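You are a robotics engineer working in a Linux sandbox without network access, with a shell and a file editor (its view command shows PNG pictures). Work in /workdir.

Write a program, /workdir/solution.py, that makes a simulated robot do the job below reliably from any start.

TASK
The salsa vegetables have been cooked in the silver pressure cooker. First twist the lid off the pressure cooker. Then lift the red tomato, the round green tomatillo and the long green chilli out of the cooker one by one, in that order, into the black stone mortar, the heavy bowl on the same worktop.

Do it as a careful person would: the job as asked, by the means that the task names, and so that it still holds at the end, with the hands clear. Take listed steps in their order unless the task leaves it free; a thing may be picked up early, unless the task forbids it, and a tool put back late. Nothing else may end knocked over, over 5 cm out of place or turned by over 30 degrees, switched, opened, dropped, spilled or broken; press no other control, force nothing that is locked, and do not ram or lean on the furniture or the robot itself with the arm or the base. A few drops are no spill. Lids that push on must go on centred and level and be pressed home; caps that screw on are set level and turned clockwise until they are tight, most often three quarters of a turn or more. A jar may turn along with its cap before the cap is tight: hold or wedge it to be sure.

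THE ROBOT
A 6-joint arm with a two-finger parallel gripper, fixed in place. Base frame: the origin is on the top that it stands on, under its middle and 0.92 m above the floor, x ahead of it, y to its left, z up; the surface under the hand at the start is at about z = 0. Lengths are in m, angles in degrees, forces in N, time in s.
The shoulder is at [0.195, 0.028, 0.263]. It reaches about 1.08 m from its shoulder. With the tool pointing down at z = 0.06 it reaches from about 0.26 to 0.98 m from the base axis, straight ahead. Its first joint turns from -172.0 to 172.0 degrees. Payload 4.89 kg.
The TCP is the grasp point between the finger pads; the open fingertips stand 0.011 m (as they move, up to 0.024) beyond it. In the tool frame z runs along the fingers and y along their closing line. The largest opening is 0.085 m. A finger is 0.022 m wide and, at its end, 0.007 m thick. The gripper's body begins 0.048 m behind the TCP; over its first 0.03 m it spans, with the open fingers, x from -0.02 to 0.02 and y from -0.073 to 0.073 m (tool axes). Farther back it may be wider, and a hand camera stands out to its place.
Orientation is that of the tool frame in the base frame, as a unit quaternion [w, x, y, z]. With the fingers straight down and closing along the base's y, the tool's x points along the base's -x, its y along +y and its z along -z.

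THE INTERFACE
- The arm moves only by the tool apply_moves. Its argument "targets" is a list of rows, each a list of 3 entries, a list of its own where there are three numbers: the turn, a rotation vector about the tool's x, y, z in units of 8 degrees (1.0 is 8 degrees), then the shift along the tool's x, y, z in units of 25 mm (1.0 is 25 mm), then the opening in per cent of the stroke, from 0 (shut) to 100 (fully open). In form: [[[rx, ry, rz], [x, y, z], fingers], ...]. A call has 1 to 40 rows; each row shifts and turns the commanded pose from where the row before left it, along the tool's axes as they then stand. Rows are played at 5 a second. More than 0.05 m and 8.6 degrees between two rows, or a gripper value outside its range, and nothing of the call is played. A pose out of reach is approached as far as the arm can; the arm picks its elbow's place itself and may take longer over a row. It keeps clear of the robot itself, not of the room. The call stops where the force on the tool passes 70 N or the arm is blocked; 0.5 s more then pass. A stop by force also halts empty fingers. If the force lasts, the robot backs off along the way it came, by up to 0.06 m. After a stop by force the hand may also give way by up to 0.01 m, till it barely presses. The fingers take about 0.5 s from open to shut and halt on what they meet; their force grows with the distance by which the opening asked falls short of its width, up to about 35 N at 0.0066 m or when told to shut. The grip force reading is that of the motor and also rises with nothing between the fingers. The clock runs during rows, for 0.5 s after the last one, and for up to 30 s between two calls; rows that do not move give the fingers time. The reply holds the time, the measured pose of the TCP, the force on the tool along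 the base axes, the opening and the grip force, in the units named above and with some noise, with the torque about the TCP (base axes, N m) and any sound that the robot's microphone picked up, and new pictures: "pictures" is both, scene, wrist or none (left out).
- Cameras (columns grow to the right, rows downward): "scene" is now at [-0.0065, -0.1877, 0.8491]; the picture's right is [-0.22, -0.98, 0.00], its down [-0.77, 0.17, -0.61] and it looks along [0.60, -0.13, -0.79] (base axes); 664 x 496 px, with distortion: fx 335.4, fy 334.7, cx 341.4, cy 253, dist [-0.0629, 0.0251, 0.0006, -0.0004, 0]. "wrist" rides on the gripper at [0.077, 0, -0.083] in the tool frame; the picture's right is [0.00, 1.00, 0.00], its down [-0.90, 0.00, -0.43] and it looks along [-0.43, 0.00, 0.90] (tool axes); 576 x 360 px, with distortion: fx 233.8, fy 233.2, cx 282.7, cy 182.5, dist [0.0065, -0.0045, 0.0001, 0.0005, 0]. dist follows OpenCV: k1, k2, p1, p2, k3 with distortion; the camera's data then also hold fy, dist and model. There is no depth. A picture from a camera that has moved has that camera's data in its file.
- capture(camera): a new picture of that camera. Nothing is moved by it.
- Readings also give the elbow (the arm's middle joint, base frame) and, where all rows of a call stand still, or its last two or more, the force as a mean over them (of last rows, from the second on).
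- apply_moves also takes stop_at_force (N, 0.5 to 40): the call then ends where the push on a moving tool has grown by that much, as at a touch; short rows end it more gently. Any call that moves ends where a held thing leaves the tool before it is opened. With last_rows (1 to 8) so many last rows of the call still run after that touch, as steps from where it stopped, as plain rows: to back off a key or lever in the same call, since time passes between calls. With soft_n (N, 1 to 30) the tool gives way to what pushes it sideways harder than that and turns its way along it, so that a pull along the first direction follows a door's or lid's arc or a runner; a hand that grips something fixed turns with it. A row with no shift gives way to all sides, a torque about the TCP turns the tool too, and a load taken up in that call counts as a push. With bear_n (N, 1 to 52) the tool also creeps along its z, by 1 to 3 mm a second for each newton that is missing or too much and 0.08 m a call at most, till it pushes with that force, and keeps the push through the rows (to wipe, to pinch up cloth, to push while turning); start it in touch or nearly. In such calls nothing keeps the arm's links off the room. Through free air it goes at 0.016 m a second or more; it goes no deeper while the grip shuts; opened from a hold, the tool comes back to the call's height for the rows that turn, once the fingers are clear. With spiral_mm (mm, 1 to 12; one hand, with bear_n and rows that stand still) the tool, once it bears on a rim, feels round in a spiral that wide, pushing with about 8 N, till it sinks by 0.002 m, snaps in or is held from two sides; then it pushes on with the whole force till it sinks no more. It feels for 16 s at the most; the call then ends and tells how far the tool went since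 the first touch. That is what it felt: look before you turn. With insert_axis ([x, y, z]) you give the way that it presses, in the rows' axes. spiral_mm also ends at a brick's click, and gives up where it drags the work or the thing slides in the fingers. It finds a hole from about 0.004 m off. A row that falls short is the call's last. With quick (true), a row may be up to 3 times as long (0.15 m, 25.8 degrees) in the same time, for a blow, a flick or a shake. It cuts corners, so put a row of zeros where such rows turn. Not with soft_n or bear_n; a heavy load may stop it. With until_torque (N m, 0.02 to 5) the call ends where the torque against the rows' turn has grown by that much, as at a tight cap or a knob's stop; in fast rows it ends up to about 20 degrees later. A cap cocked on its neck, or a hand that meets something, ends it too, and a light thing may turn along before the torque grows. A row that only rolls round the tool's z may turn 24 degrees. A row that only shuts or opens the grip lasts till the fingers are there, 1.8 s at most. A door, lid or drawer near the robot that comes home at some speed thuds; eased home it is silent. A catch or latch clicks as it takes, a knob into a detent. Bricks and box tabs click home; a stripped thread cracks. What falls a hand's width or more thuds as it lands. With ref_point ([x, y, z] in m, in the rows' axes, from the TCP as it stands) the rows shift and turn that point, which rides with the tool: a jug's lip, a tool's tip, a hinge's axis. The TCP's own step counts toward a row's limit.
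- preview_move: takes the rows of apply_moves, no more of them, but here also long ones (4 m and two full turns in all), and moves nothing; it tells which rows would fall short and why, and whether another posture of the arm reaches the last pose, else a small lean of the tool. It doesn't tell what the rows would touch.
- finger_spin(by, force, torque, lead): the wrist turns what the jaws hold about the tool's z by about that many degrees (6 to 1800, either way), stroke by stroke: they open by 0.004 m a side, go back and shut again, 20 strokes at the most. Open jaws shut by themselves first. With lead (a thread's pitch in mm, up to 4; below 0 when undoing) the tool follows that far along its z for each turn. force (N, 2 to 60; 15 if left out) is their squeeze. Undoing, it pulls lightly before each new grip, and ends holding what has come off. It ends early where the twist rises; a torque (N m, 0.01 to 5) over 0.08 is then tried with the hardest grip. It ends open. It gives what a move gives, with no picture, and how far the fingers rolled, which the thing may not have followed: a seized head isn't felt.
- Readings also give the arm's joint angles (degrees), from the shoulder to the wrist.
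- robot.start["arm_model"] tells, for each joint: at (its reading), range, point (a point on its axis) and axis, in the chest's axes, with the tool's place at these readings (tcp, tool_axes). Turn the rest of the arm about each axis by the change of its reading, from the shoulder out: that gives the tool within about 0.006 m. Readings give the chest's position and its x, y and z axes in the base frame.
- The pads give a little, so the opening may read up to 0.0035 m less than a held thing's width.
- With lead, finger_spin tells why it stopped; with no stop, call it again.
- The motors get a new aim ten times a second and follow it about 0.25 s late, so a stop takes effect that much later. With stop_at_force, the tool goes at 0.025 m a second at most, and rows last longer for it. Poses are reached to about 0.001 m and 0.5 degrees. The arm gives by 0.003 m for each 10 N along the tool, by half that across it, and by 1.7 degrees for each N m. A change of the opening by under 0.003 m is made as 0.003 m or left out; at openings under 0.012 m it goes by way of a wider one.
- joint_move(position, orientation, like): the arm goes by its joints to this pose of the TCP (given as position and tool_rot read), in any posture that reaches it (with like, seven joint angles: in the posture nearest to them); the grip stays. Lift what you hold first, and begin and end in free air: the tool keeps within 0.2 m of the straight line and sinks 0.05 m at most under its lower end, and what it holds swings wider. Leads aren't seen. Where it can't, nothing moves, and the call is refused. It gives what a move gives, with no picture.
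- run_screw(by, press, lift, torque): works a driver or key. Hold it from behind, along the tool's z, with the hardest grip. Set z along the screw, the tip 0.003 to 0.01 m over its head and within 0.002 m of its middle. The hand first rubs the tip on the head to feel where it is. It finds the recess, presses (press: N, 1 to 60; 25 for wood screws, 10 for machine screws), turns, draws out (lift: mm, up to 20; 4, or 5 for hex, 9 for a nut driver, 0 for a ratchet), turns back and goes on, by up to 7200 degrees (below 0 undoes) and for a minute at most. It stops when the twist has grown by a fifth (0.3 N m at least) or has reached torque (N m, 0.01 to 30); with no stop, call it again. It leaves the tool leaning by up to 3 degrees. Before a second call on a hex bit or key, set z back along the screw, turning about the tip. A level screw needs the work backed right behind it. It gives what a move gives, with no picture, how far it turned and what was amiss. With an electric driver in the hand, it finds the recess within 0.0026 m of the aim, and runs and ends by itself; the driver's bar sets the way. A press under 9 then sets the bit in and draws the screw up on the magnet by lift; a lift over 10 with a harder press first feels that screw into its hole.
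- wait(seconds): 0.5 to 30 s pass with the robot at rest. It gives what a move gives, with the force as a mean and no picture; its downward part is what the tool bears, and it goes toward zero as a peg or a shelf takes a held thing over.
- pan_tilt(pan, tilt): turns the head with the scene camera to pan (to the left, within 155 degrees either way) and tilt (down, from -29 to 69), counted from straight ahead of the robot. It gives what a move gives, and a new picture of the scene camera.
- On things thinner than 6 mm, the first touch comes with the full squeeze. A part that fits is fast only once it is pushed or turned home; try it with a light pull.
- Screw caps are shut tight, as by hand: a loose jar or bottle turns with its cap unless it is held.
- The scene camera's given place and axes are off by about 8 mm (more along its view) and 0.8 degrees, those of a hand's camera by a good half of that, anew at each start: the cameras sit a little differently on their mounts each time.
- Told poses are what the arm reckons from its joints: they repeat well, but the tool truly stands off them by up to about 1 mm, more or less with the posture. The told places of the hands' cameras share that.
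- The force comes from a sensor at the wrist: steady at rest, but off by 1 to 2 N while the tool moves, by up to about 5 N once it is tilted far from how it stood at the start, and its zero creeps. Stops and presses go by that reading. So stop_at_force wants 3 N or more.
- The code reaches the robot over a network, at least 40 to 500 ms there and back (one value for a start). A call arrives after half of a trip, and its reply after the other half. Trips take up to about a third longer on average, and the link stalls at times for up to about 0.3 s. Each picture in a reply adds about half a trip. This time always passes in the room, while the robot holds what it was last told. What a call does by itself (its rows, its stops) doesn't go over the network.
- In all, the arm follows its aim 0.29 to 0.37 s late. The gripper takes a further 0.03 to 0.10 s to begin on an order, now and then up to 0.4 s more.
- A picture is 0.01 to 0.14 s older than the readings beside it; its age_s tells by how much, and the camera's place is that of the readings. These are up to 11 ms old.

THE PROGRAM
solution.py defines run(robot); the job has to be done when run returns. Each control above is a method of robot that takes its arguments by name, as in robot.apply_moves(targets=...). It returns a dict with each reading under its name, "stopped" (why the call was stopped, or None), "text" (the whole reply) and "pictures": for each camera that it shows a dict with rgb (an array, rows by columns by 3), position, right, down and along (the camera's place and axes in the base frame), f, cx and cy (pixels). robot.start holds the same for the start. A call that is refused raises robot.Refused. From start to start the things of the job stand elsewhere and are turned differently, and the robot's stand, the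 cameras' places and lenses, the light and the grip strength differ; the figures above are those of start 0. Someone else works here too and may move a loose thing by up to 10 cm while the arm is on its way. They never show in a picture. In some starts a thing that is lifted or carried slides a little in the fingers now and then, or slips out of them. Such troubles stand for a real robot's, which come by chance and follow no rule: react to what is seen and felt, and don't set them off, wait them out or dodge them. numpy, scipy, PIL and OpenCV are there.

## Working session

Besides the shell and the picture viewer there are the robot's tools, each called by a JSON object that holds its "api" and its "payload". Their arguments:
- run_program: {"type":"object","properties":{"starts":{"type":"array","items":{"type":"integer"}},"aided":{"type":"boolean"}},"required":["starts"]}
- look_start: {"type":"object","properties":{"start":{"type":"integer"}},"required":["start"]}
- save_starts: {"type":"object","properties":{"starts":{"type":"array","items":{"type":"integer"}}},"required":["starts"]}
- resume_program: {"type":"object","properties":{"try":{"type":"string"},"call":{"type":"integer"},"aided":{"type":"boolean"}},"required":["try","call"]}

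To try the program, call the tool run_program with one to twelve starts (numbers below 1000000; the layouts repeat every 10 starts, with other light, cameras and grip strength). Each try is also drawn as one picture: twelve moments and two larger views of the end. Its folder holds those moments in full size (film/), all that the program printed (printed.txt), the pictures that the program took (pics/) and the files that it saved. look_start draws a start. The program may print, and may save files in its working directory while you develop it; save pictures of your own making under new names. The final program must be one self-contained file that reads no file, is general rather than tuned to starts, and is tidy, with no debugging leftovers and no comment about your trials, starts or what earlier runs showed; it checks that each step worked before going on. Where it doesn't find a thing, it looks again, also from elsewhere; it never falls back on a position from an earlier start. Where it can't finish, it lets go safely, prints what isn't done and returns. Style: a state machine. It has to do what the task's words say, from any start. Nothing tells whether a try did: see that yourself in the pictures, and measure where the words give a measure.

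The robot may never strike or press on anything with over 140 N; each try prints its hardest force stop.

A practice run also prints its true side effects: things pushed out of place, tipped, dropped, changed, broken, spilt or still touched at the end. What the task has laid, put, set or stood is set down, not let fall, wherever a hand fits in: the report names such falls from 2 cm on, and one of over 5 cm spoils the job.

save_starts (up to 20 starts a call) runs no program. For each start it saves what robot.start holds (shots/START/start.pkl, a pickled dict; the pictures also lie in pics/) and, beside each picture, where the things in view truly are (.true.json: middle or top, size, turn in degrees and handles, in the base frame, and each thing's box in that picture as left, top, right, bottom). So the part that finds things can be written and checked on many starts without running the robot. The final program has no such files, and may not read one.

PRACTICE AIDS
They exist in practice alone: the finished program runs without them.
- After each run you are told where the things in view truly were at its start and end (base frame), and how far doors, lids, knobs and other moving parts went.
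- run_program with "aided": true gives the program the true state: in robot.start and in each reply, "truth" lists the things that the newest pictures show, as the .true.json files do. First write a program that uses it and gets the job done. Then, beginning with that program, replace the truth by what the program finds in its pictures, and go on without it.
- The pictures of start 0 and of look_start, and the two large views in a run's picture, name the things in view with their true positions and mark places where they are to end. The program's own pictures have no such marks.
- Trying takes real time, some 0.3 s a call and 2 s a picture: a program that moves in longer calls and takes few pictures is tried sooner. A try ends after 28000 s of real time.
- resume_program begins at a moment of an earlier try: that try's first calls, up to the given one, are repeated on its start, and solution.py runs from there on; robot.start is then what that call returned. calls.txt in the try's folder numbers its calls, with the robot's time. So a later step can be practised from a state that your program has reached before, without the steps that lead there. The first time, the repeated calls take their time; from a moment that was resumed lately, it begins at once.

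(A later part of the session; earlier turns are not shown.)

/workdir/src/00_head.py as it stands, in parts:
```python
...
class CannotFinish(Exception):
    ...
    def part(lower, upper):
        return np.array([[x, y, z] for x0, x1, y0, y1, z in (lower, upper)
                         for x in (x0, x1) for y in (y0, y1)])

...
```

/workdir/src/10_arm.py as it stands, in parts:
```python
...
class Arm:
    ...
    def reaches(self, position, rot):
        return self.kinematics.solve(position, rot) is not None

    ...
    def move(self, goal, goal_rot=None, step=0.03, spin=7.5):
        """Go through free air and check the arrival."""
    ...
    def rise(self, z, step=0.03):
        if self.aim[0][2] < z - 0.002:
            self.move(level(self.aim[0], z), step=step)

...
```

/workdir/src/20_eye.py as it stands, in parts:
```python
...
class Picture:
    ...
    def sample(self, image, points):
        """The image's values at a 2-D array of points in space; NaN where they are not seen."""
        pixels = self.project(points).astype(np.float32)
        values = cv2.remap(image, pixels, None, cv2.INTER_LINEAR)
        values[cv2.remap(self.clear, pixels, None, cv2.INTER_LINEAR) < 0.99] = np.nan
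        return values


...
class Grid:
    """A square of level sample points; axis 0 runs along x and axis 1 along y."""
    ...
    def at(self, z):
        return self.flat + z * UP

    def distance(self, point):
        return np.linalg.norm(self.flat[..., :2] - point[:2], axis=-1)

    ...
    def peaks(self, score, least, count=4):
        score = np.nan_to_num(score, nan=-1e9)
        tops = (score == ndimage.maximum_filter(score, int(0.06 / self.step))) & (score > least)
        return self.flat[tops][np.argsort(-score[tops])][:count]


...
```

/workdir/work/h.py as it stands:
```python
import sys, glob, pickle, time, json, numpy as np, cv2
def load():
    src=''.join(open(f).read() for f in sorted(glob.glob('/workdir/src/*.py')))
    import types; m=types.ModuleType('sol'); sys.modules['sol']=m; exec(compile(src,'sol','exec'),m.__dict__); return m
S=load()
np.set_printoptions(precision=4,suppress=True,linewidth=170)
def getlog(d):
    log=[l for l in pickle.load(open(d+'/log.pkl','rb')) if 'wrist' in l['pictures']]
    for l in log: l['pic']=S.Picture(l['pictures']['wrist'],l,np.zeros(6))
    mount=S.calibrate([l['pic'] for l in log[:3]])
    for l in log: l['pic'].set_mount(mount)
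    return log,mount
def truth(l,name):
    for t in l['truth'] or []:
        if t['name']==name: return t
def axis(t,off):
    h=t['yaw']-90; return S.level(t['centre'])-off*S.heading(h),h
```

View /workdir/work/g.png

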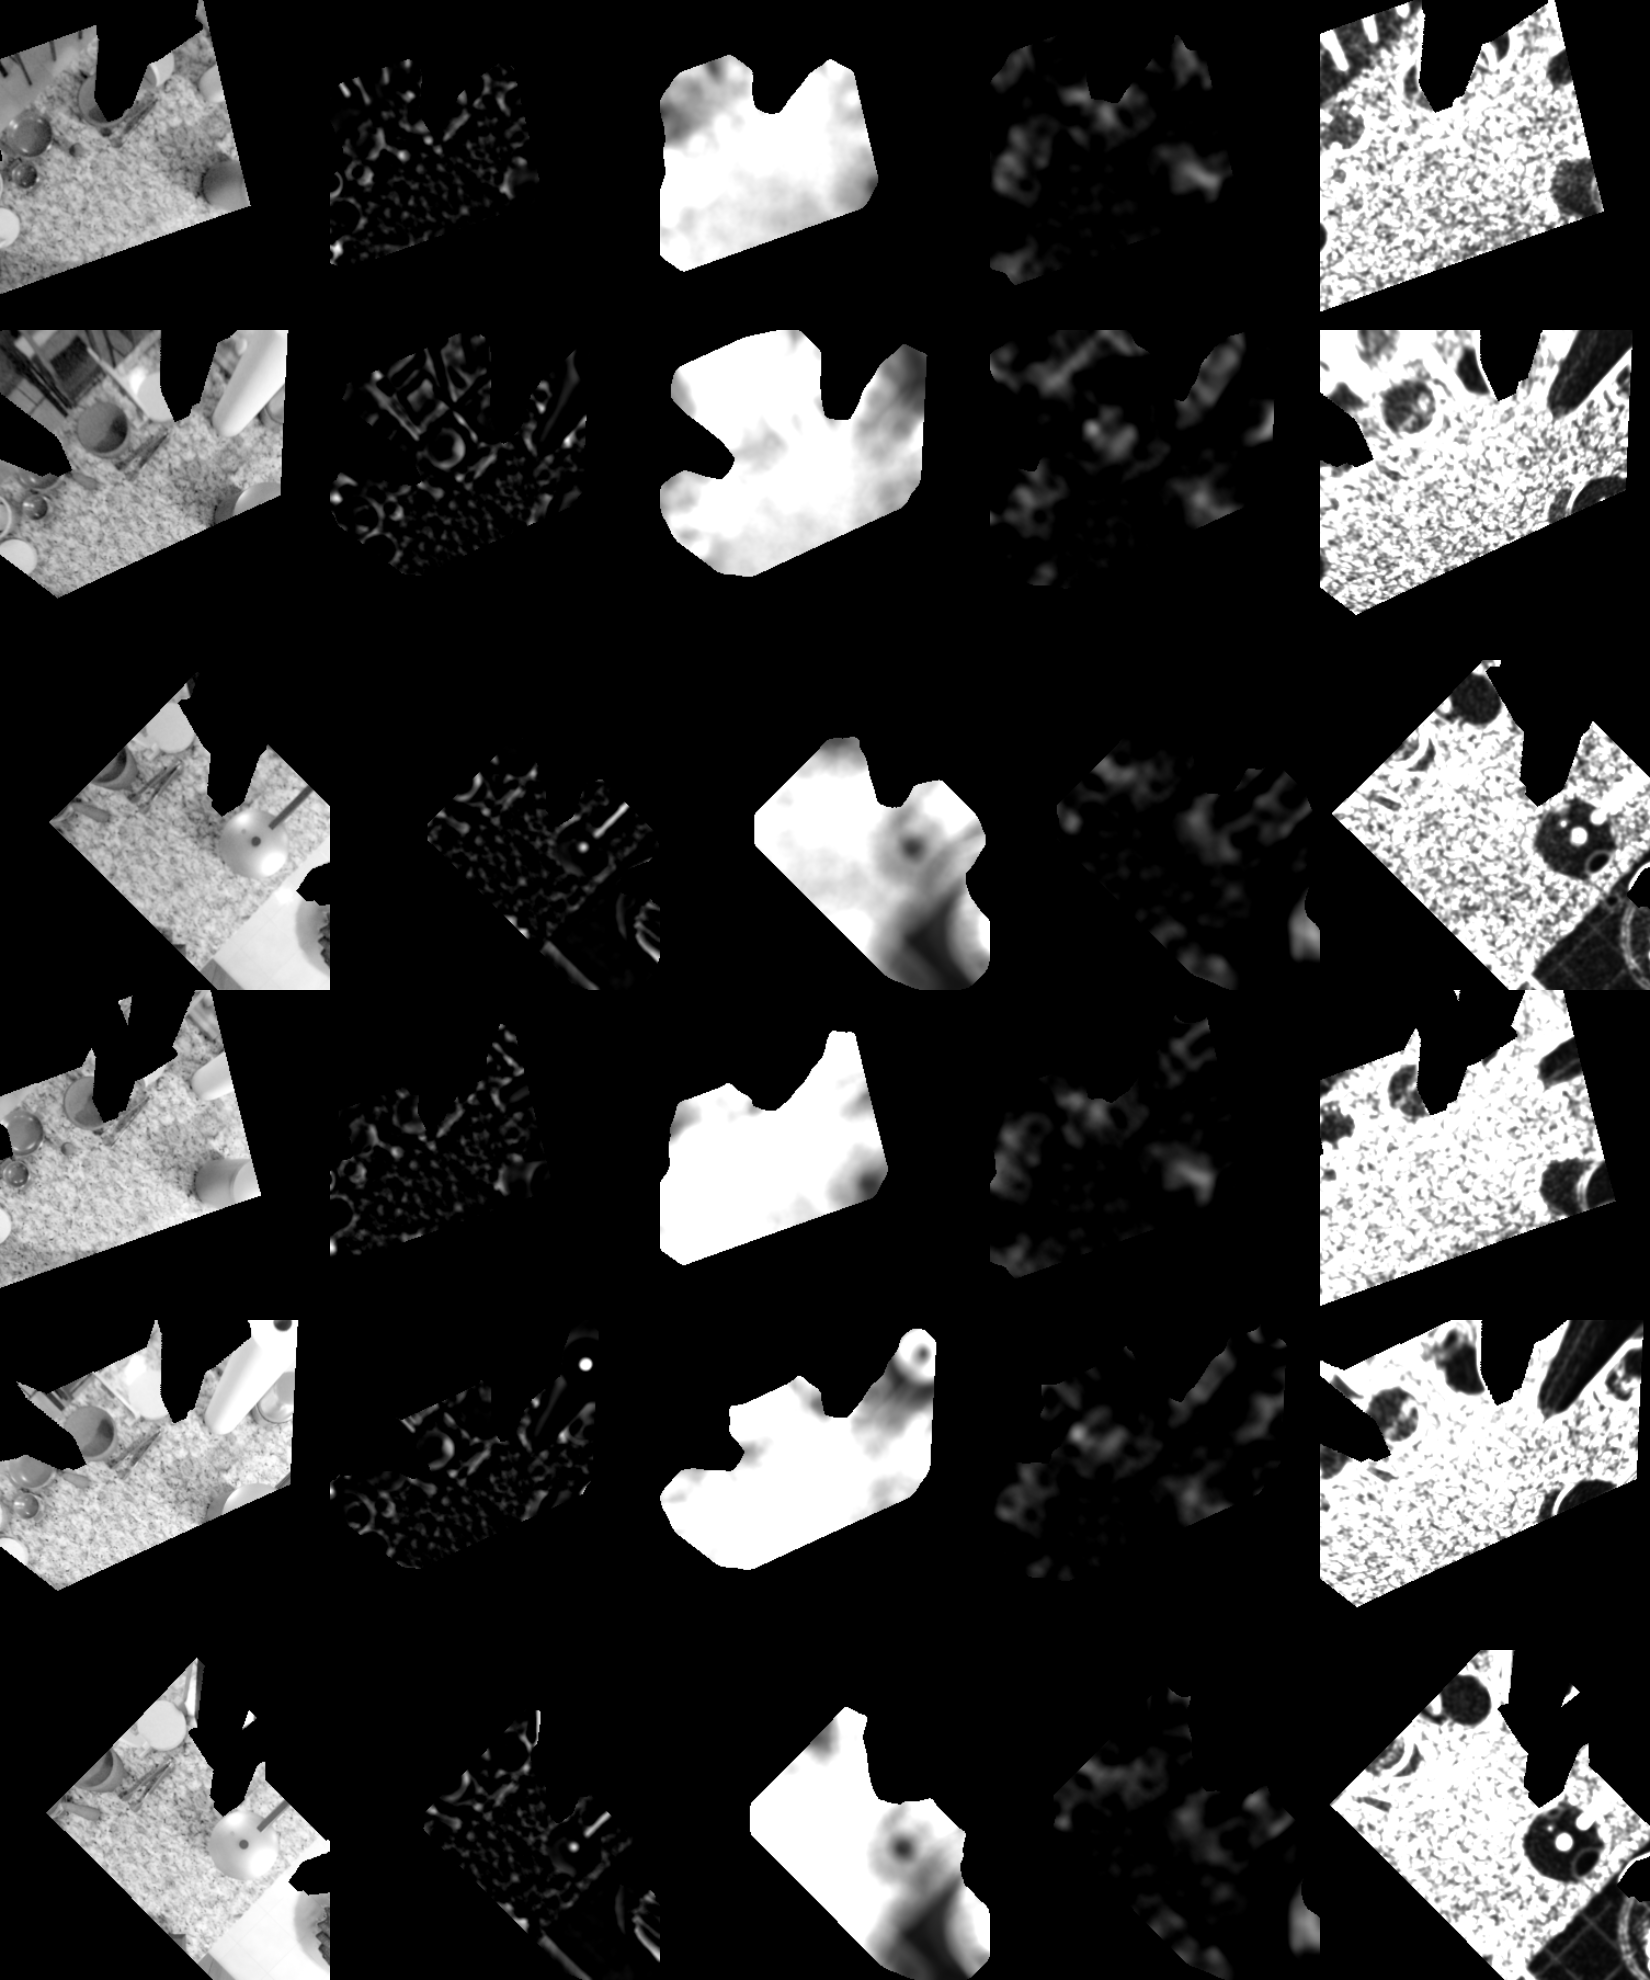

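```bash
cd /workdir && cat > work/t4.py <<'EOF'
from h import *
from scipy import ndimage
def circle_score(picture, grid, radius, z):
    pixel = (picture.at[2] - z) / picture.matrix[0, 0] / grid.step
    blur = picture.blurred
    colour = picture.sample(blur, grid.at(z))
    along_x, along_y = np.gradient(colour, axis=(0, 1))
    edge = np.nan_to_num(((along_x + 1j * along_y) ** 2).sum(axis=2)) * pixel ** 2
    edge /= np.abs(edge) + 0.04 ** 2
    size = int(radius / grid.step) + 4
    x, y = np.mgrid[-size:size + 1, -size:size + 1] * grid.step
    ring = np.exp(-0.5 * ((np.hypot(x, y) - radius) / 0.002) ** 2)
    ring = ring / ring.sum() * np.exp(2j * np.arctan2(y, x))
    return sum(cv2.filter2D(part(edge), -1, part(ring), borderType=cv2.BORDER_CONSTANT) for part in (np.real, np.imag))
for d in sorted(glob.glob('runs/020*')):
    log,m=getlog(d); print(d)
    for l in log:
        p=l['pic']; p.blurred=p.colour
        for name,off,r,z,tags in (('pressure cooker lid',0.0695,0.111,0.16,'s3 lid0 lid2'),('pressure cooker',0.075,0.1025,0.15,'pot0 pot1'),('lava stone mortar',0,0.1,0.095,'s1 s2 m0 m1')):
            if l['tag'] not in tags.split() or not truth(l,name): continue
            c,h=axis(truth(l,name),off); t=time.time()
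            g=S.Grid(p.at,0.55,0.0025); sc=circle_score(p,g,r,z)
            pk=g.peaks(sc,0.1,3)
            print('  ',l['tag'],round(time.time()-t,2),[(np.round((q-c)[:2]*1e3).tolist(),round(float(sc[g.distance(q)<1e-6][0]),2)) for q in pk])
EOF
python work/t4.py
```

```text
runs/020_start2
   s1 0.05 [([1.0, -1.0], 0.42), ([-321.0, 469.0], 0.39), ([-119.0, 292.0], 0.33)]
   s2 0.07 [([-1.0, -1.0], 0.64), ([-141.0, -256.0], 0.31), ([129.0, -224.0], 0.28)]
   s3 0.04 [([3.0, 1.0], 0.49), ([130.0, 214.0], 0.26), ([58.0, -216.0], 0.24)]
   lid0 0.04 [([3.0, -1.0], 0.52), ([118.0, 181.0], 0.29), ([-185.0, -269.0], 0.24)]
runs/020_start3
   s1 0.06 [([1.0, -0.0], 0.54), ([-317.0, 465.0], 0.46), ([-112.0, 280.0], 0.32)]
   s2 0.05 [([-2.0, 2.0], 0.53), ([-134.0, 202.0], 0.3), ([-129.0, -271.0], 0.3)]
   s3 0.04 [([2.0, 1.0], 0.52), ([402.0, 291.0], 0.28), ([142.0, 204.0], 0.27)]
   lid0 0.04 [([2.0, 2.0], 0.46), ([117.0, 175.0], 0.25), ([-125.0, -255.0], 0.23)]
   lid2 0.04 [([2.0, 1.0], 0.49), ([132.0, 176.0], 0.27), ([-130.0, -249.0], 0.25)]
   pot0 0.06 [([3.0, 3.0], 0.81), ([153.0, 176.0], 0.21), ([-152.0, -254.0], 0.2)]
   pot1 0.05 [([2.0, 0.0], 0.53), ([47.0, 35.0], 0.15), ([-8.0, 48.0], 0.14)]
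   m0 0.05 [([-0.0, 3.0], 0.59), ([-80.0, 253.0], 0.28), ([-128.0, 248.0], 0.23)]
   m1 0.05 [([0.0, 1.0], 0.45), ([-75.0, 246.0], 0.18), ([-115.0, 241.0], 0.17)]
runs/020_start6
   s1 0.07 [([-1.0, 1.0], 0.61), ([-314.0, 454.0], 0.49), ([-106.0, 269.0], 0.35)]
   s2 0.05 [([-3.0, 4.0], 0.51), ([139.0, -211.0], 0.32), ([-123.0, -283.0], 0.27)]
   s3 0.04 [([3.0, 0.0], 0.49), ([150.0, 193.0], 0.27), ([365.0, 285.0], 0.26)]
   lid0 0.04 [([1.0, 2.0], 0.46), ([116.0, 172.0], 0.26), ([-126.0, -261.0], 0.23)]
   lid2 0.04 [([3.0, 3.0], 0.5), ([-127.0, -255.0], 0.26), ([133.0, 173.0], 0.23)]
   pot0 0.05 [([4.0, 2.0], 0.8), ([-149.0, -258.0], 0.22), ([154.0, 170.0], 0.2)]
   pot1 0.05 [([3.0, 0.0], 0.5), ([48.0, 30.0], 0.16), ([53.0, -37.0], 0.11)]
   m0 0.05 [([1.0, 1.0], 0.6), ([-81.0, 248.0], 0.28), ([-41.0, -22.0], 0.24)]
   m1 0.05 [([0.0, 2.0], 0.49), ([-75.0, 240.0], 0.17), ([-115.0, 235.0], 0.16)]
runs/020_start7
   s1 0.05 [([1.0, -3.0], 0.45), ([-306.0, 459.0], 0.45), ([-439.0, 599.0], 0.3)]
   s2 0.05 [([-2.0, 1.0], 0.51), ([-120.0, -279.0], 0.3), ([-100.0, 211.0], 0.24)]
   s3 0.03 [([0.0, 1.0], 0.51), ([405.0, 288.0], 0.27), ([115.0, 218.0], 0.27)]
   lid0 0.04 [([1.0, 1.0], 0.48), ([129.0, 171.0], 0.28), ([-149.0, -276.0], 0.25)]
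   lid2 0.04 [([1.0, -0.0], 0.5), ([133.0, 175.0], 0.25), ([-129.0, -260.0], 0.22)]
   pot0 0.05 [([2.0, 2.0], 0.8), ([132.0, 189.0], 0.21), ([-186.0, -68.0], 0.2)]
   pot1 0.05 [([3.0, -0.0], 0.56), ([-69.0, -190.0], 0.13), ([38.0, -50.0], 0.12)]
   m0 0.05 [([-0.0, -1.0], 0.62), ([-73.0, 249.0], 0.26), ([-40.0, -31.0], 0.25)]
   m1 0.05 [([0.0, -1.0], 0.5), ([-67.0, 239.0], 0.19), ([-107.0, 237.0], 0.17)]
runs/020_start8
   s1 0.05 [([-0.0, 0.0], 0.48), ([-290.0, 415.0], 0.42), ([-83.0, 233.0], 0.29)]
   s2 0.05 [([0.0, 2.0], 0.56), ([160.0, -278.0], 0.28), ([-110.0, -311.0], 0.28)]
   s3 0.04 [([2.0, 1.0], 0.44), ([105.0, 229.0], 0.23), ([-490.0, -141.0], 0.23)]
   lid0 0.04 [([2.0, 1.0], 0.49), ([117.0, 186.0], 0.29), ([-186.0, -267.0], 0.21)]
runs/020_start9
   s1 0.05 [([1.0, -1.0], 0.5), ([-311.0, 461.0], 0.46), ([-109.0, 286.0], 0.36)]
   s2 0.05 [([-1.0, -2.0], 0.69), ([-131.0, -262.0], 0.3), ([144.0, -204.0], 0.28)]
   s3 0.04 [([0.0, 0.0], 0.53), ([355.0, 293.0], 0.32), ([140.0, 203.0], 0.27)]
   lid0 0.04 [([2.0, 1.0], 0.48), ([127.0, 166.0], 0.26), ([-131.0, -257.0], 0.26)]
   lid2 0.04 [([1.0, -2.0], 0.48), ([131.0, 173.0], 0.26), ([-134.0, -252.0], 0.25)]
   pot0 0.05 [([3.0, 1.0], 0.82), ([155.0, 166.0], 0.21), ([-127.0, -246.0], 0.2)]
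   pot1 0.05 [([1.0, -1.0], 0.52), ([51.0, 27.0], 0.16), ([54.0, -41.0], 0.11)]
   m0 0.05 [([0.0, -1.0], 0.59), ([-80.0, 259.0], 0.29), ([-130.0, 252.0], 0.23)]
   m1 0.05 [([-0.0, 1.0], 0.5), ([-73.0, 248.0], 0.18), ([-100.0, -169.0], 0.17)]
```

```bash
cd /workdir && cat > src/00_head.py <<'EOF'
"""Twist the lid off the pressure cooker and move the three vegetables into the mortar.

The hand camera is calibrated on the worktop's grain and then measures everything. The lid
sits tighter on the pot than the pot on the worktop, so the fingers first work the lid's
handle against the pot's handle, then bear on the lid's middle and turn it the rest of the way.
Lengths are in metres, angles in degrees and forces in newtons, all in the robot's base frame,
whose z = 0 is the worktop.
"""
from collections import Counter
from dataclasses import dataclass
from itertools import combinations

import cv2
import numpy as np
from scipy import ndimage
from scipy.optimize import least_squares
from scipy.spatial.transform import Rotation

UP = np.array([0.0, 0.0, 1.0])

# The cooker. A wall is a list of (radius, height) up a vessel's inside, from floor to rim.
POT_WALL = ((0.100, 0.006), (0.100, 0.150))
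POT_RADIUS, POT_FLOOR, POT_RIM = 0.105, POT_WALL[0][1], POT_WALL[-1][1]
LID_RADIUS, LID_EDGE, KNOB_TOP, KNOB_WIDTH = 0.111, 0.160, 0.206, 0.028
HANDLE_WIDTH, HANDLE_THICKNESS, HANDLE_END = 0.028, 0.018, 0.25
LID_HANDLE_Z, POT_HANDLE_Z = 0.168, 0.128

# The mortar.
MORTAR_WALL = ((0.050, 0.044), (0.068, 0.064), (0.078, 0.100))
MORTAR_RADIUS, MORTAR_FLOOR, MORTAR_RIM = 0.100, MORTAR_WALL[0][1], MORTAR_WALL[-1][1]

# The hand: its widest opening and its camera's place in the tool frame.
STROKE = 0.085
CAMERA_AT = np.array([0.077, 0.0, -0.083])

# Heights of the camera for close and wide views, and of the TCP when empty and when loaded.
CLOSE_VIEW, WIDE_VIEW = 0.45, 0.57
TRAVEL_Z, CARRY_Z = 0.33, 0.26


@dataclass(frozen=True)
class Kind:
    """A vegetable's size and the range of its hue (0 is pure green, 120 pure red)."""
    name: str
    length: float
    width: float
    height: float
    hues: tuple


VEGETABLES = (Kind("tomato", 0.072, 0.048, 0.046, (92, 130)),
              Kind("tomatillo", 0.046, 0.046, 0.040, (24, 56)),
              Kind("chilli", 0.078, 0.024, 0.025, (-25, 24)))


class Setback(Exception):
    """A step did not go as planned; the hand withdraws and looks again."""


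class CannotFinish(Exception):
    """There is no safe way to go on."""


# ---------------------------------------------------------------- geometry

def wrap(angle):
    return (angle + 180.0) % 360.0 - 180.0


def heading(angle):
    """Level unit vector(s) at this angle from the base's x."""
    a = np.radians(angle)
    return np.stack([np.cos(a), np.sin(a), np.zeros_like(a)], axis=-1)


def bearing(vector):
    return float(np.degrees(np.arctan2(vector[1], vector[0])))


def level(point, z=0.0):
    return np.array([point[0], point[1], z])


def apart(points, centre):
    """Distance(s) as seen from above."""
    return np.linalg.norm(points[..., :2] - centre[:2], axis=-1)


def turn(rotvec):
    return Rotation.from_rotvec(rotvec, degrees=True).as_matrix()


def hand_down(yaw, pitch=0.0, roll=0.0):
    """Fingers down with the camera behind them as seen along `yaw`.

    `pitch` leans the wrist forwards along `yaw` and `roll` leans it to the left.
    """
    upright = turn(yaw * UP) @ np.diag([-1.0, 1.0, -1.0])
    return upright @ turn([0.0, pitch, 0.0]) @ turn([roll, 0.0, 0.0])


def lean_and_yaw(rot):
    """Split an orientation into a lean (rotation vector) and the yaw of an upright hand."""
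    axis = np.cross(-UP, rot[:, 2])
    angle = np.degrees(np.arctan2(np.linalg.norm(axis), -rot[2, 2]))
    lean = axis / max(np.linalg.norm(axis), 1e-9) * angle
    return lean, bearing(-(turn(-lean) @ rot)[:, 0])


def corners(lower, upper):
    """The eight corners of a solid between two rectangles, each (x0, x1, y0, y1, z)."""
    return np.array([[x, y, z] for x0, x1, y0, y1, z in (lower, upper)
                     for x in (x0, x1) for y in (y0, y1)])


def box(x0, x1, half_y, z0, z1):
    return corners((x0, x1, -half_y, half_y, z0), (x0, x1, -half_y, half_y, z1))


def fingertip_reach(opening):
    """How far the fingertips stand beyond the TCP: the linkage swings them on an arc."""
    return 0.024 - 0.057 * (0.9954 - np.sqrt(1.0 - (opening / 0.114 - 0.096) ** 2))


def finger_parts(opening):
    """Both fingers with their linkage and the palm, as convex parts in the tool frame."""
    half, tip = opening / 2, fingertip_reach(opening)
    elbow_z = np.interp(opening, [0.0, STROKE], [-0.062, -0.090])
    finger = [
        corners((-0.011, 0.011, half, half + 0.007, tip),
                (-0.011, 0.011, half, half + 0.008, tip - 0.007)),
        corners((-0.011, 0.011, half, half + 0.0135, tip - 0.007),
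                (-0.011, 0.011, half, half + 0.0135, tip - 0.038)),
        corners((-0.015, 0.015, half, half + 0.015, tip - 0.038),
                (-0.015, 0.015, half, half + 0.032, tip - 0.045)),
        corners((-0.009, 0.009, half + 0.018, half + 0.032, tip - 0.045),
                (-0.009, 0.009, 0.055, 0.071, elbow_z)),
        corners((-0.018, 0.018, half, half + 0.014, tip - 0.042),
                (-0.020, 0.020, 0.006, 0.020, -0.085)),
    ]
    palm = corners((-0.012, 0.012, -0.020, 0.020, -0.048), (-0.020, 0.020, -0.044, 0.044, -0.090))
    return finger + [part * [1, -1, 1] for part in finger] + [palm]


def hand_points(opening):
    """Points along the edges of the whole hand, with its body and camera, in the tool frame."""
    parts = finger_parts(opening) + [box(0.0, 0.099, 0.014, -0.082, -0.120),
                                     box(-0.055, 0.0, 0.020, -0.087, -0.124),
                                     box(-0.030, 0.030, 0.035, -0.090, -0.160)]
    edges = [(i, i | bit) for i in range(8) for bit in (1, 2, 4) if not i & bit]
    points = [np.linspace(part[i], part[j], 4) for part in parts for i, j in edges]
    return np.unique(np.vstack(points).round(4), axis=0)


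# An obstacle is a function that gives the distance of points from it, below zero inside it.

def vessel(centre, wall):
    """A round vessel as met from within."""
    def gap(points):
        r, z = apart(points, centre), points[..., 2]
        sides = [((r0 - r) * (z1 - z0) + (z - z0) * (r1 - r0)) / np.hypot(r1 - r0, z1 - z0)
                 for (r0, z0), (r1, z1) in zip(wall, wall[1:])]
        return np.maximum(np.min(sides, axis=0), z - wall[-1][1])
    return gap


def drum(centre, radius, top):
    return lambda points: np.maximum(apart(points, centre) - radius, points[..., 2] - top)


def rod(middle, angle, length, radius):
    """A level bar with round ends."""
    def gap(points):
        offset, half = points - middle, max(length / 2 - radius, 0.0)
        along = np.clip(offset @ heading(angle), -half, half)
        return np.linalg.norm(offset - along[..., None] * heading(angle), axis=-1) - radius
    return gap


def clearance(points, obstacles):
    """The least distance of each set of points from any obstacle."""
    return np.min([gap(points).min(axis=-1) for gap in obstacles], axis=0)


@dataclass
class Piece:
    """A vegetable as it lies: its middle and the direction of its length."""
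    kind: Kind
    centre: np.ndarray
    angle: float

    @property
    def obstacle(self):
        return rod(self.centre, self.angle, self.kind.length, self.kind.width / 2)


EOF
cat > src/20_eye.py <<'EOF'
# ---------------------------------------------------------------- the hand camera

class Picture:
    """One picture of the hand camera, seen through the calibrated mount."""

    def __init__(self, data, arm, mount):
        self.rgb = np.ascontiguousarray(data["rgb"])
        self.told_at = np.array(data["position"], float)
        self.told_axes = np.array([data["right"], data["down"], data["along"]], float).T
        self.matrix = np.array([[data["f"], 0.0, data["cx"]],
                                [0.0, data.get("fy", data["f"]), data["cy"]], [0.0, 0.0, 1.0]])
        self.dist = np.array(data.get("dist", np.zeros(5)), float)
        self.hand = [arm.position + part @ arm.rot.T
                     for part in finger_parts(min(arm.width, STROKE))]
        self.colour = np.log(cv2.GaussianBlur(self.rgb.astype(np.float32), (0, 0), 0.7) + 6.0)
        self.grey = self.colour.mean(axis=2)
        self.set_mount(mount)

    def camera(self, mount):
        return (self.told_at + self.told_axes @ mount[:3],
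                self.told_axes @ Rotation.from_rotvec(mount[3:]).as_matrix())

    def set_mount(self, mount):
        self.at, self.axes = self.camera(mount)
        self.clear = np.ones(self.grey.shape, np.float32)
        for part in self.hand:
            self.hide(part)

    def hide(self, solid, margin=3):
        """From now on, disregard what a convex solid covers and so many pixels round it."""
        outline = cv2.convexHull(self.project(solid).round().astype(np.int32))
        cv2.fillConvexPoly(self.clear, outline, 0.0)
        cv2.polylines(self.clear, [outline], True, 0.0, 2 * margin)

    def project(self, points):
        local = (points - self.at) @ self.axes
        depth = np.maximum(local[..., 2], 1e-3)
        x, y = np.clip(local[..., 0] / depth, -2, 2), np.clip(local[..., 1] / depth, -2, 2)
        k1, k2, p1, p2, k3 = self.dist
        r2 = x * x + y * y
        scale = 1.0 + r2 * (k1 + r2 * (k2 + r2 * k3))
        bent = np.stack([x * scale + 2 * p1 * x * y + p2 * (r2 + 2 * x * x),
                         y * scale + 2 * p2 * x * y + p1 * (r2 + 2 * y * y)], axis=-1)
        return bent * self.matrix.diagonal()[:2] + self.matrix[:2, 2]

    def rays(self, pixels):
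        """Directions in the camera's own axes."""
        flat = cv2.undistortPoints(np.asarray(pixels, float).reshape(-1, 1, 2),
                                   self.matrix, self.dist).reshape(-1, 2)
        return np.c_[flat, np.ones(len(flat))]

    def sample(self, image, points):
        """The image's values at a 2-D array of points in space; NaN where they are not seen."""
        pixels = self.project(points).astype(np.float32)
        values = cv2.remap(image, pixels, None, cv2.INTER_LINEAR)
        values[cv2.remap(self.clear, pixels, None, cv2.INTER_LINEAR) < 0.99] = np.nan
        return values

    def ring_colour(self, centre, z, inner, outer):
        """The median logarithms of red, green and blue over a level ring."""
        spokes = heading(np.arange(0.0, 360.0, 6.0))[:, None]
        points = centre + z * UP + spokes * np.linspace(inner, outer, 8)[:, None]
        values = self.sample(self.colour, points).reshape(-1, 3)
        values = values[np.isfinite(values[:, 0])]
        return np.median(values, axis=0) if len(values) > 60 else np.full(3, np.nan)


def hit_level(origin, directions, z):
    return origin + directions * ((z - origin[2]) / directions[..., 2])[..., None]


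def calibrate(pictures):
    """The camera's true mount, from the worktop's grain as seen in several pictures.

    Returns a shift and a rotation vector in one array, or None with too few matches.
    """
    sift = cv2.SIFT_create(2000, contrastThreshold=0.015, enable_precise_upscale=True)
    features = []
    for picture in pictures:
        keys, descriptors = sift.detectAndCompute(cv2.cvtColor(picture.rgb, cv2.COLOR_RGB2GRAY),
                                                  picture.clear.astype(np.uint8))
        if len(keys) > 50:
            features.append((picture, picture.rays([k.pt for k in keys]), descriptors))

    def misfit(mount, first, rays, second, other_rays):
        (at, axes), (other_at, other_axes) = first.camera(mount), second.camera(mount)
        local = (hit_level(at, rays @ axes.T, 0.0) - other_at) @ other_axes
        return (local[:, :2] / local[:, 2:] - other_rays[:, :2]) * second.matrix[0, 0]

    pairs = []
    for (first, rays, marks), (second, other_rays, other_marks) in combinations(features, 2):
        found = cv2.BFMatcher().knnMatch(marks, other_marks, k=2)
        match = np.array([(a.queryIdx, a.trainIdx) for a, b in found
                          if a.distance < 0.8 * b.distance], int).reshape(-1, 2)
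        a, b = rays[match[:, 0]], other_rays[match[:, 1]]
        near = np.linalg.norm(misfit(np.zeros(6), first, a, second, b), axis=1) < 30.0
        if near.sum() >= 30:
            flat = cv2.findHomography(a[near, :2], b[near, :2], cv2.RANSAC, 0.004)[1].ravel() > 0
            if flat.sum() >= 30:
                pairs.append((first, a[near][flat], second, b[near][flat]))
    if len(pairs) < 3:
        return None
    expected = np.array([0.02] * 3 + [0.03] * 3)
    fit = least_squares(
        lambda m: np.concatenate([misfit(m, *pair).ravel() for pair in pairs] + [m / expected]),
        np.zeros(6), loss="soft_l1", f_scale=0.5, x_scale=0.01)
    return fit.x if np.median(np.abs(fit.fun)) < 0.6 else None


class Eye:
    """Carries the hand camera to its viewpoints."""

    def __init__(self, robot, arm):
        self.robot, self.arm = robot, arm
        self.mount = np.zeros(6)

    def picture(self):
        data = self.robot.capture(camera="wrist")["pictures"]["wrist"]
        return Picture(data, self.arm, self.mount)

    def look(self, target, height, yaw):
        """A picture with `target` clear of the fingers: from above it, or as near as it reaches."""
        self.arm.rise(TRAVEL_Z)
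        self.arm.grip = 100.0
        for back in np.arange(0.0, 0.31, 0.03):
            pitch = 12.0 - np.degrees(np.arctan2(back, height - 0.1))
            for facing, away in ((yaw, yaw), (bearing(target), bearing(target))):
                rot = hand_down(facing, pitch)
                position = level(target, height) - back * heading(away) - rot @ CAMERA_AT
                if self.arm.reaches(position, rot):
                    self.arm.move(position, rot)
                    return self.picture()
        raise Setback("a viewpoint is out of reach")


EOF
cat > src/30_find.py <<'EOF'
# ---------------------------------------------------------------- finding things

class Grid:
    """A square of level sample points; axis 0 runs along x and axis 1 along y."""

    def __init__(self, centre, half, step):
        self.step = step
        ticks = np.arange(-round(half / step), round(half / step) + 1) * step
        self.flat = np.stack(np.meshgrid(centre[0] + ticks, centre[1] + ticks, [0.0],
                                         indexing="ij"), axis=-1)[:, :, 0]

    def at(self, z):
        return self.flat + z * UP

    def read(self, values, points):
        """The values at the grid points nearest to `points`; zero off the grid."""
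        index = np.moveaxis((points - self.flat[0, 0])[..., :2] / self.step, -1, 0)
        return ndimage.map_coordinates(values, index, order=0)


def mean_seen(values, axis=None, least=1):
    """The mean without the NaNs; NaN where fewer than `least` values are left."""
    count = np.isfinite(values).sum(axis=axis)
    return np.where(count >= least, np.nansum(values, axis=axis) / np.maximum(count, 1), np.nan)


def hue_and_depth(colour):
    """The hue and the depth of colours given as logarithms of red, green and blue."""
    red, green, blue = np.moveaxis(colour, -1, 0)
    warm, leafy = (red - blue) * np.sqrt(0.75), green - (red + blue) / 2
    return np.degrees(np.arctan2(warm, leafy)), np.hypot(warm, leafy)


def circle_score(picture, grid, radius, z):
    """For each grid point, how well the edges round it follow a level circle (at most 1).

    Edges along the circle count for it and edges across it against, so that grain cancels out.
    """
    cells_per_pixel = (picture.at[2] - z) / picture.matrix[0, 0] / grid.step
    along_x, along_y = np.gradient(picture.sample(picture.colour, grid.at(z)), axis=(0, 1))
    edges = np.nan_to_num(((along_x + 1j * along_y) ** 2).sum(axis=2)) * cells_per_pixel ** 2
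    edges /= np.abs(edges) + 0.05 ** 2
    size = int((radius + 0.007) / grid.step) + 1
    x, y = np.mgrid[-size:size + 1, -size:size + 1] * grid.step
    ring = np.exp(-0.5 * ((np.hypot(x, y) - radius) / 0.002) ** 2)
    ring = ring / ring.sum() * np.exp(2j * np.arctan2(y, x))
    return sum(cv2.filter2D(part(edges), -1, part(ring), borderType=cv2.BORDER_CONSTANT)
               for part in (np.real, np.imag))


def find_circle(picture, radius, z, least, looks_right):
    """The centre of the clearest level circle in the picture that `looks_right`, or None."""
    coarse = Grid(picture.at, 0.55, 0.0025)
    score = circle_score(picture, coarse, radius, z)
    peaks = (score == ndimage.maximum_filter(score, 25)) & (score > least)
    for guess in coarse.flat[peaks][np.argsort(-score[peaks])]:
        if looks_right(guess):
            fine = Grid(guess, radius + 0.015, 0.001)
            near = apart(fine.flat, guess) < 0.006
            return fine.flat[near][np.argmax(circle_score(picture, fine, radius, z)[near])]
    return None


def find_lid(picture):
    """The lid where it sits on the pot: a colourless disc with a dark knob in its middle."""
    def looks_right(centre):
        knob = picture.ring_colour(centre, KNOB_TOP - 0.008, 0.0, 0.009)
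        dome = picture.ring_colour(centre, LID_EDGE + 0.015, 0.035, 0.090)
        return dome.mean() - knob.mean() > 0.45 and hue_and_depth(dome)[1] < 0.3
    return find_circle(picture, LID_RADIUS, LID_EDGE, 0.3, looks_right)


def find_open_pot(picture):
    """The thin rim of the open pot, round a colourless floor."""
    def looks_right(centre):
        return hue_and_depth(picture.ring_colour(centre, POT_RIM, 0.0, 0.07))[1] < 0.35
    return find_circle(picture, POT_RADIUS - 0.0025, POT_RIM, 0.45, looks_right)


def find_cooker(picture):
    lid = find_lid(picture)
    return find_open_pot(picture) if lid is None else lid


def stone_colour(picture, mortar):
    return picture.ring_colour(mortar, MORTAR_RIM, 0.070, 0.096)


def find_mortar(picture):
    """A colourless disc that is darker than the worktop round it."""
    def looks_right(centre):
        stone = stone_colour(picture, centre)
        around = picture.ring_colour(centre, MORTAR_RIM, 0.115, 0.170)
        return around.mean() - stone.mean() > 0.2 and hue_and_depth(stone)[1] < 0.3
    return find_circle(picture, MORTAR_RADIUS, MORTAR_RIM - 0.005, 0.35, looks_right)


def find_handle(picture, centre, z, angles, first, last):
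    """The angle and the contrast of the darkest bar that points away from `centre`."""
    def strip(offsets):
        points = (centre + z * UP
                  + heading(angles)[:, None, None] * np.arange(first, last, 0.003)[:, None, None]
                  + heading(angles + 90.0)[:, None, None] * offsets[:, None])
        values = picture.sample(picture.grey, points.reshape(len(angles), -1, 3))
        return mean_seen(values, axis=1, least=values.shape[1] // 6)

    beside = HANDLE_WIDTH / 2 + np.array([0.002, 0.004, 0.006, 0.008])
    contrast = np.nan_to_num(strip(np.r_[-beside, beside])
                             - strip(np.linspace(-0.45, 0.45, 11) * HANDLE_WIDTH))
    return float(angles[np.argmax(contrast)]), float(contrast.max())


def find_handles(picture, centre):
    """The directions of the lid's handle and of the pot's, which may be hidden under it."""
    rough, contrast = find_handle(picture, centre, LID_HANDLE_Z, np.arange(-180.0, 180.0),
                                  0.068, LID_RADIUS - 0.004)
    if contrast < 0.4:
        raise Setback("the lid's handle is not to be seen")
    lid, _ = find_handle(picture, centre, LID_HANDLE_Z, rough + np.arange(-4.0, 4.0, 0.2),
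                         0.068, HANDLE_END - 0.01)
    bar = box(0.06, HANDLE_END, HANDLE_WIDTH / 2, -HANDLE_THICKNESS / 2, HANDLE_THICKNESS / 2)
    picture.hide(centre + LID_HANDLE_Z * UP + bar @ turn(lid * UP).T, margin=1)
    pot, contrast = find_handle(picture, centre, POT_HANDLE_Z, lid - np.arange(0.0, 80.0, 0.2),
                                0.14, HANDLE_END - 0.01)
    return lid, pot if contrast > 0.5 else lid


def find_pieces(picture, white, centre, radius, floor):
    """The vegetables on a round patch at the height `floor`, as a dict by their kind."""
    grid = Grid(centre, radius, 0.001 if radius < 0.15 else 0.002)
    pieces = {}
    for kind in VEGETABLES:
        points = grid.at(floor + kind.height / 2)
        hue, depth = hue_and_depth(np.nan_to_num(picture.sample(picture.colour, points) - white))
        mask = ((hue > kind.hues[0]) & (hue < kind.hues[1]) & (depth > 0.25)
                & (apart(hit_level(picture.at, points - picture.at, floor), centre) < radius))
        mask = ndimage.binary_fill_holes(mask)
        brush = cv2.getStructuringElement(cv2.MORPH_ELLIPSE,
                                          (int(0.2 * kind.width / grid.step) * 2 + 1,) * 2)
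        labels, count = ndimage.label(ndimage.binary_opening(mask, brush))
        least_misfit = 0.45
        for label in range(1, count + 1):
            blob = points[labels == label]
            spread, axes = np.linalg.eigh(np.cov(blob[:, :2].T))
            misfit = np.abs(np.log(4.0 * np.sqrt(spread) / [kind.width, kind.length])).max()
            if misfit < least_misfit:
                least_misfit = misfit
                pieces[kind] = Piece(kind, blob.mean(axis=0), bearing(axes[:, 1]))
    return pieces


def bare_worktop(grid, picture, others):
    """Where `picture` shows the worktop's colour, and the same grain as one of the `others`."""
    def smooth(values, size):
        return ndimage.gaussian_filter(values, size / grid.step)

    def grain(source):
        grey = source.sample(source.grey, grid.flat)
        seen = np.isfinite(grey)
        grey = np.where(seen, grey, mean_seen(grey))
        return (smooth(grey, 0.003) - smooth(grey, 0.010)) * seen

    own = grain(picture)
    alike = np.zeros(own.shape, bool)
    for other in map(grain, others):
        energy = (smooth(own * own, 0.012) + 2e-4) * (smooth(other * other, 0.012) + 2e-4)
        alike |= smooth(own * other, 0.012) > 0.55 * np.sqrt(energy)
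    if not alike.any():
        return alike
    colour = picture.sample(picture.colour, grid.flat)
    tint = hue_and_depth(colour - np.nanmedian(colour[alike], axis=0))[1]
    return alike & (smooth(np.nan_to_num(tint, nan=1.0), 0.004) < 0.35)


EOF
cat > work/h.py <<'EOF'
import sys, glob, pickle, time, json, numpy as np, cv2
from scipy.spatial.transform import Rotation
def load():
    src=''.join(open(f).read() for f in sorted(glob.glob('/workdir/src/*.py')))
    import types; m=types.ModuleType('sol'); sys.modules['sol']=m; exec(compile(src,'sol','exec'),m.__dict__); return m
S=load()
np.set_printoptions(precision=4,suppress=True,linewidth=170)
class FakeArm:
    def __init__(s,l):
        w,x,y,z=l['tool_rot']; s.position=np.array(l['position']); s.rot=Rotation.from_quat([x,y,z,w]).as_matrix(); s.width=l['width']
def getlog(d,n=3,mount=None):
    log=[l for l in pickle.load(open(d+'/log.pkl','rb')) if 'wrist' in l['pictures'] and l.get('tag')!='']
    for l in log: l['pic']=S.Picture(l['pictures']['wrist'],FakeArm(l),np.zeros(6))
    if mount is None: mount=S.calibrate([l['pic'] for l in log[:n]])
    for l in log: l['pic'].set_mount(mount)
    return log,mount
def truth(l,name):
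    for t in l['truth'] or []:
        if t['name']==name: return t
def axis(t,off):
    h=t['yaw']-90; return S.level(t['centre'])-off*S.heading(h),h
NAMES={'tomato':'plum tomato','tomatillo':'tomatillo','chilli':'jalapeno chilli'}
def mm(v): return None if v is None else np.round(np.array(v)[:2]*1e3,1).tolist()
EOF
cat > work/t5.py <<'EOF'
from h import *
logs=[(d,)+getlog(d) for d in sorted(glob.glob('runs/020*'))]
logs.append(('runs/022_start3',)+getlog('runs/022_start3',mount=logs[1][2]))
for d,log,m in logs:
    print(d); white=None
    for l in log:
        p=l['pic']; out=[l['tag']]; found={}
        for f,name,off in ((S.find_lid,'pressure cooker lid',0.0695),(S.find_open_pot,'pressure cooker',0.075),(S.find_mortar,'lava stone mortar',0)):
            c=f(p); t=truth(l,name); found[name]=c
            if c is not None:
                out.append((name[-6:],mm(c-axis(t,off)[0]) if t else 'FALSE'))
                if 'lid' in name and t:
                    tp=truth(l,'pressure cooker')
                    a,b=S.find_handles(p,c); out.append(('handles',round(a-t['yaw']+90,1),round(b-tp['yaw']+90,1)))
                if 'mortar' in name and white is None: white=S.stone_colour(p,c); white-=white.mean()
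        for name,rad,fl in(('pressure cooker',0.099,0.006),('lava stone mortar',0.08,0.044)):
            if found[name] is not None:
                for k,pc in S.find_pieces(p,white if white is not None else np.array([.04,.04,-.08]),found[name],rad,fl).items():
                    t=truth(l,NAMES[k.name]); out.append((k.name,mm(pc.centre-t['centre']),round((pc.angle-t['yaw']+90)%180-90)))
        print('  ',*out)
EOF
python work/t5.py
```

```text
runs/020_start2
   s1 ('mortar', [0.4, -1.3])
   s2 ('mortar', [-0.7, -0.5])
   s3 ('er lid', [1.3, 1.2]) ('handles', 0.0, 0.0)Traceback (most recent call last):
  File "/workdir/work/t5.py", line 14, in <module>
    a,b=S.find_handles(p,c); out.append(('handles',round(a-t['yaw']+90,1),round(b-tp['yaw']+90,1)))
                                                                                  ~~^^^^^^^
TypeError: 'NoneType' object is not subscriptable
```

```bash
cd /workdir && sed -i "s/round(b-tp\['yaw'\]+90,1)/round(b-tp['yaw']+90,1) if tp else None/" work/t5.py && time python work/t5.py
```

```text
runs/020_start2
   s1 ('mortar', [0.4, -1.3])
   s2 ('mortar', [-0.7, -0.5])
   s3 ('er lid', [1.3, 1.2]) ('handles', 0.0, 0.0)
   lid0 ('er lid', [2.7, -0.2]) ('handles', 0.2, None)
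   pre
runs/020_start3
   s1 ('mortar', [-0.5, 0.6])
   s2 ('mortar', [-0.9, 1.9])
   s3 ('er lid', [1.3, 1.4]) ('handles', 0.2, 0.2)
   lid0 ('er lid', [2.2, 1.2]) ('handles', 0.2, 0.2)
   pre
   lid1 ('er lid', [2.4, 0.0]) ('handles', 0.6, 0.6)
   lid2 ('er lid', [1.1, 0.7]) ('handles', 0.6, 0.8)
   pot0 ('mortar', [-296.5, -543.8]) ('tomato', [8.9, -4.7], 3) ('tomatillo', [4.1, -1.4], 58) ('chilli', [-2.2, -0.7], 11)
   pot1
   pot2 ('cooker', [1.7, 0.9]) ('tomato', [3.7, 2.5], 3) ('tomatillo', [1.8, 1.0], 46) ('chilli', [-2.1, -1.1], 12)
   m0 ('mortar', [0.8, 1.7])
   m1 ('mortar', [1.0, 1.6])
runs/020_start6
   s1 ('mortar', [-0.6, 1.1])
   s2 ('mortar', [-2.1, 2.7])
   s3 ('er lid', [1.6, 0.1]) ('handles', 0.2, 0.2)
   lid0 ('er lid', [2.1, 0.6]) ('handles', 0.2, 0.2)
   pre
   lid1 ('er lid', [2.4, 0.8]) ('handles', 0.2, -0.2)
   lid2 ('er lid', [1.6, 1.8]) ('handles', 0.4, 0.0)
   pot0 ('er lid', 'FALSE') ('mortar', [-296.3, -548.6]) ('tomato', [9.8, -5.3], 3) ('tomatillo', [4.4, -2.4], 53) ('chilli', [-2.4, -2.8], 11)
   pot1
   pot2 ('cooker', [2.6, 1.0]) ('tomato', [3.8, 2.0], 3) ('tomatillo', [2.1, 0.2], 48) ('chilli', [-2.2, -2.4], 12)
   m0 ('mortar', [0.0, 1.9])
   m1 ('mortar', [0.0, 2.3])
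runs/020_start7
   s1 ('mortar', [0.9, -3.1])
   s2 ('mortar', [-1.2, 0.1])
   s3 ('er lid', [1.0, 0.7]) ('handles', 0.2, 0.2)
   lid0 ('er lid', [1.2, 0.1]) ('handles', 0.2, 0.2)
   pre
   lid1 ('er lid', [1.0, -0.0]) ('handles', 0.0, -0.2)
   lid2 ('er lid', [1.8, -0.3]) ('handles', 0.4, -0.2)
   pot0 ('er lid', 'FALSE') ('mortar', [-290.9, -551.2]) ('tomato', [8.8, -6.5], 3) ('tomatillo', [4.4, -3.5], 57) ('chilli', [-1.9, -4.6], 10)
   pot1
   pot2 ('cooker', [1.9, -0.9]) ('tomato', [3.3, 0.8], 4) ('tomatillo', [1.6, -0.4], 48) ('chilli', [-1.7, -3.2], 13)
   m0 ('mortar', [0.8, 0.3])
   m1 ('mortar', [1.0, 0.3])
runs/020_start8
   s1 ('mortar', [0.5, 1.1])
   s2 ('mortar', [-0.9, 2.9])
   s3 ('er lid', [1.3, 2.0]) ('handles', 0.0, 0.0)
   lid0 ('er lid', [1.5, 0.9]) ('handles', 0.2, 0.2)
   pre
runs/020_start9
   s1 ('mortar', [0.2, -1.0])
   s2 ('mortar', [0.2, -0.9])
   s3 ('er lid', [1.2, -0.3]) ('handles', 0.0, 0.0)
   lid0 ('er lid', [0.7, -0.2]) ('handles', 0.2, 0.2)
   pre
   lid1 ('er lid', [1.3, -1.4]) ('handles', 0.4, -0.4)
   lid2 ('er lid', [1.2, -0.5]) ('handles', 0.0, -0.4)
   pot0 ('er lid', 'FALSE')
   pot1
   pot2 ('cooker', [1.2, -0.3]) ('tomato', [3.8, 0.9], 3) ('tomatillo', [1.3, -0.9], 43) ('chilli', [-3.6, -3.6], 11)
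   m0 ('mortar', [0.9, 0.5])
   m1 ('mortar', [0.6, -0.1])
runs/022_start3
   pot ('cooker', [2.2, 1.6]) ('mortar', [-314.9, -577.9]) ('tomato', [2.8, 0.6], 4) ('tomatillo', [0.5, 1.5], 62) ('chilli', [-2.3, -0.3], 10) ('tomato', [6.0, -2.8], 0) ('tomatillo', [0.6, 2.2], 62) ('chilli', [-4.6, 3.0], 10)
   at
   held
   over ('mortar', [0.7, 1.6])
   mortar ('mortar', [1.5, 0.9]) ('tomato', [1.6, -0.3], -2)
   pot ('cooker', [2.3, 1.7]) ('mortar', [-314.8, -577.8]) ('tomatillo', [1.4, 0.6], 50) ('chilli', [-3.1, -2.0], 12) ('tomatillo', [1.5, 1.3], 50) ('chilli', [-5.1, 1.6], 12)
   at
   held
   over ('mortar', [1.5, 1.8]) ('tomato', [-0.5, -0.2], 5)
   mortar ('mortar', [0.4, 1.4]) ('tomato', [1.5, -1.2], -6) ('tomatillo', [-0.0, 1.0], 50)
   pot ('cooker', [1.3, 1.5]) ('mortar', [-314.3, -579.1]) ('chilli', [-2.4, -2.6], 10)
   at
   held
   over ('mortar', [0.9, 1.7]) ('tomato', [1.0, -1.5], -12) ('tomatillo', [-0.1, 0.8], -56)
   mortar ('mortar', [0.9, 0.5]) ('tomato', [1.4, -1.8], -6) ('tomatillo', [-0.1, 0.6], 48)
real	0m17.694s
user	0m16.315s
sys	0m2.346s
```

```bash
cd /workdir && cat > work/t6.py <<'EOF'
from h import *
from scipy import ndimage
log,m=getlog('runs/020_start6')
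for l in log:
    if l['tag'] not in('pot0','pot1','pot2','lid0','m0','m1'): continue
    p=l['pic']; print(l['tag'],p.at)
    for r,z in((0.111,0.16),(0.1025,0.15),(0.1,0.095)):
        g=S.Grid(p.at,0.55,0.0025); sc=S.circle_score(p,g,r,z)
        pk=(sc==ndimage.maximum_filter(sc,25))&(sc>0.25)
        for q,s in zip(g.flat[pk],sc[pk]): print('   ',r,q,round(s,2),p.ring_colour(q,0.15,0,0.07),S.hue_and_depth(p.ring_colour(q,0.15,0,0.07)))
EOF
python work/t6.py
```

```text
lid0 [ 0.492  -0.4462  0.4627]
    0.111 [ 0.447  -0.4012  0.    ] 0.43 [4.6953 4.6322 4.5007] (np.float64(78.52615246770665), np.float64(0.1719408169607209))
    0.1 [ 0.587  -0.1462  0.    ] 0.27 [4.9405 4.7873 4.3871] (np.float64(75.55384625411652), np.float64(0.49491129700928327))
    0.1 [ 0.632  -0.1837  0.    ] 0.27 [4.8822 4.6593 4.2161] (np.float64(79.1891084322913), np.float64(0.5873316349960459))
pot0 [ 0.4837 -0.4381  0.4432]
    0.111 [ 0.4337 -0.4081  0.    ] 0.32 [4.1987 4.0441 3.7493] (np.float64(79.79095395472842), np.float64(0.39551440324621606))
    0.1025 [ 0.4487 -0.4006  0.    ] 0.79 [4.2247 4.1303 3.7733] (np.float64(71.43407896260322), np.float64(0.4123815730684382))
    0.1 [ 0.4637 -0.3906  0.    ] 0.54 [4.2387 4.2792 4.2065] (np.float64(26.186937611403522), np.float64(0.06315272442752372))
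    0.1 [ 0.6387 -0.4781  0.    ] 0.26 [4.9751 4.8946 4.5009] (np.float64(69.11841822117474), np.float64(0.43953478439282834))
pot1 [ 0.4629 -0.4176  0.2933]
    0.1025 [ 0.4479 -0.4026  0.    ] 0.48 [4.1407 4.0215 3.6834] (np.float64(74.54218775652585), np.float64(0.4108729760882764))
    0.1 [ 0.4079 -0.4226  0.    ] 0.27 [4.165  3.8886 3.6139] (np.float64(90.09614574255632), np.float64(0.47724663785141075))
    0.1 [ 0.4779 -0.4226  0.    ] 0.29 [4.0405 4.0061 3.7972] (np.float64(67.49002264993544), np.float64(0.22807316465019112))
pot2 [ 0.4775 -0.3746  0.2933]
    0.1025 [ 0.4475 -0.4021  0.    ] 0.56 [4.3702 4.3715 4.2397] (np.float64(59.47666077988496), np.float64(0.13120292562527727))
    0.1 [ 0.4375 -0.3696  0.    ] 0.32 [4.3616 3.99   3.7685] (np.float64(98.31756047728665), np.float64(0.519077344464541))
    0.1 [ 0.475  -0.4196  0.    ] 0.31 [3.9893 4.0389 3.8241] (np.float64(47.268112269826474), np.float64(0.19479130693601548))
m0 [0.717  0.1589 0.4025]
    0.1025 [0.737  0.1439 0.    ] 0.29 [3.9385 3.8661 3.6897] (np.float64(76.42691158064042), np.float64(0.22164437722997776))
    0.1 [0.6795 0.4064 0.    ] 0.27 [4.995  4.7296 4.3116] (np.float64(82.655162940098), np.float64(0.5967216541338956))
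    0.1 [0.762  0.1589 0.    ] 0.58 [3.956  3.8869 3.7339] (np.float64(77.68398467608155), np.float64(0.19683351155561382))
m1 [0.726  0.1603 0.3029]
    0.1 [0.761  0.1603 0.    ] 0.47 [4.1912 4.127  3.9651] (np.float64(76.01015423267984), np.float64(0.2017963591992192))
```

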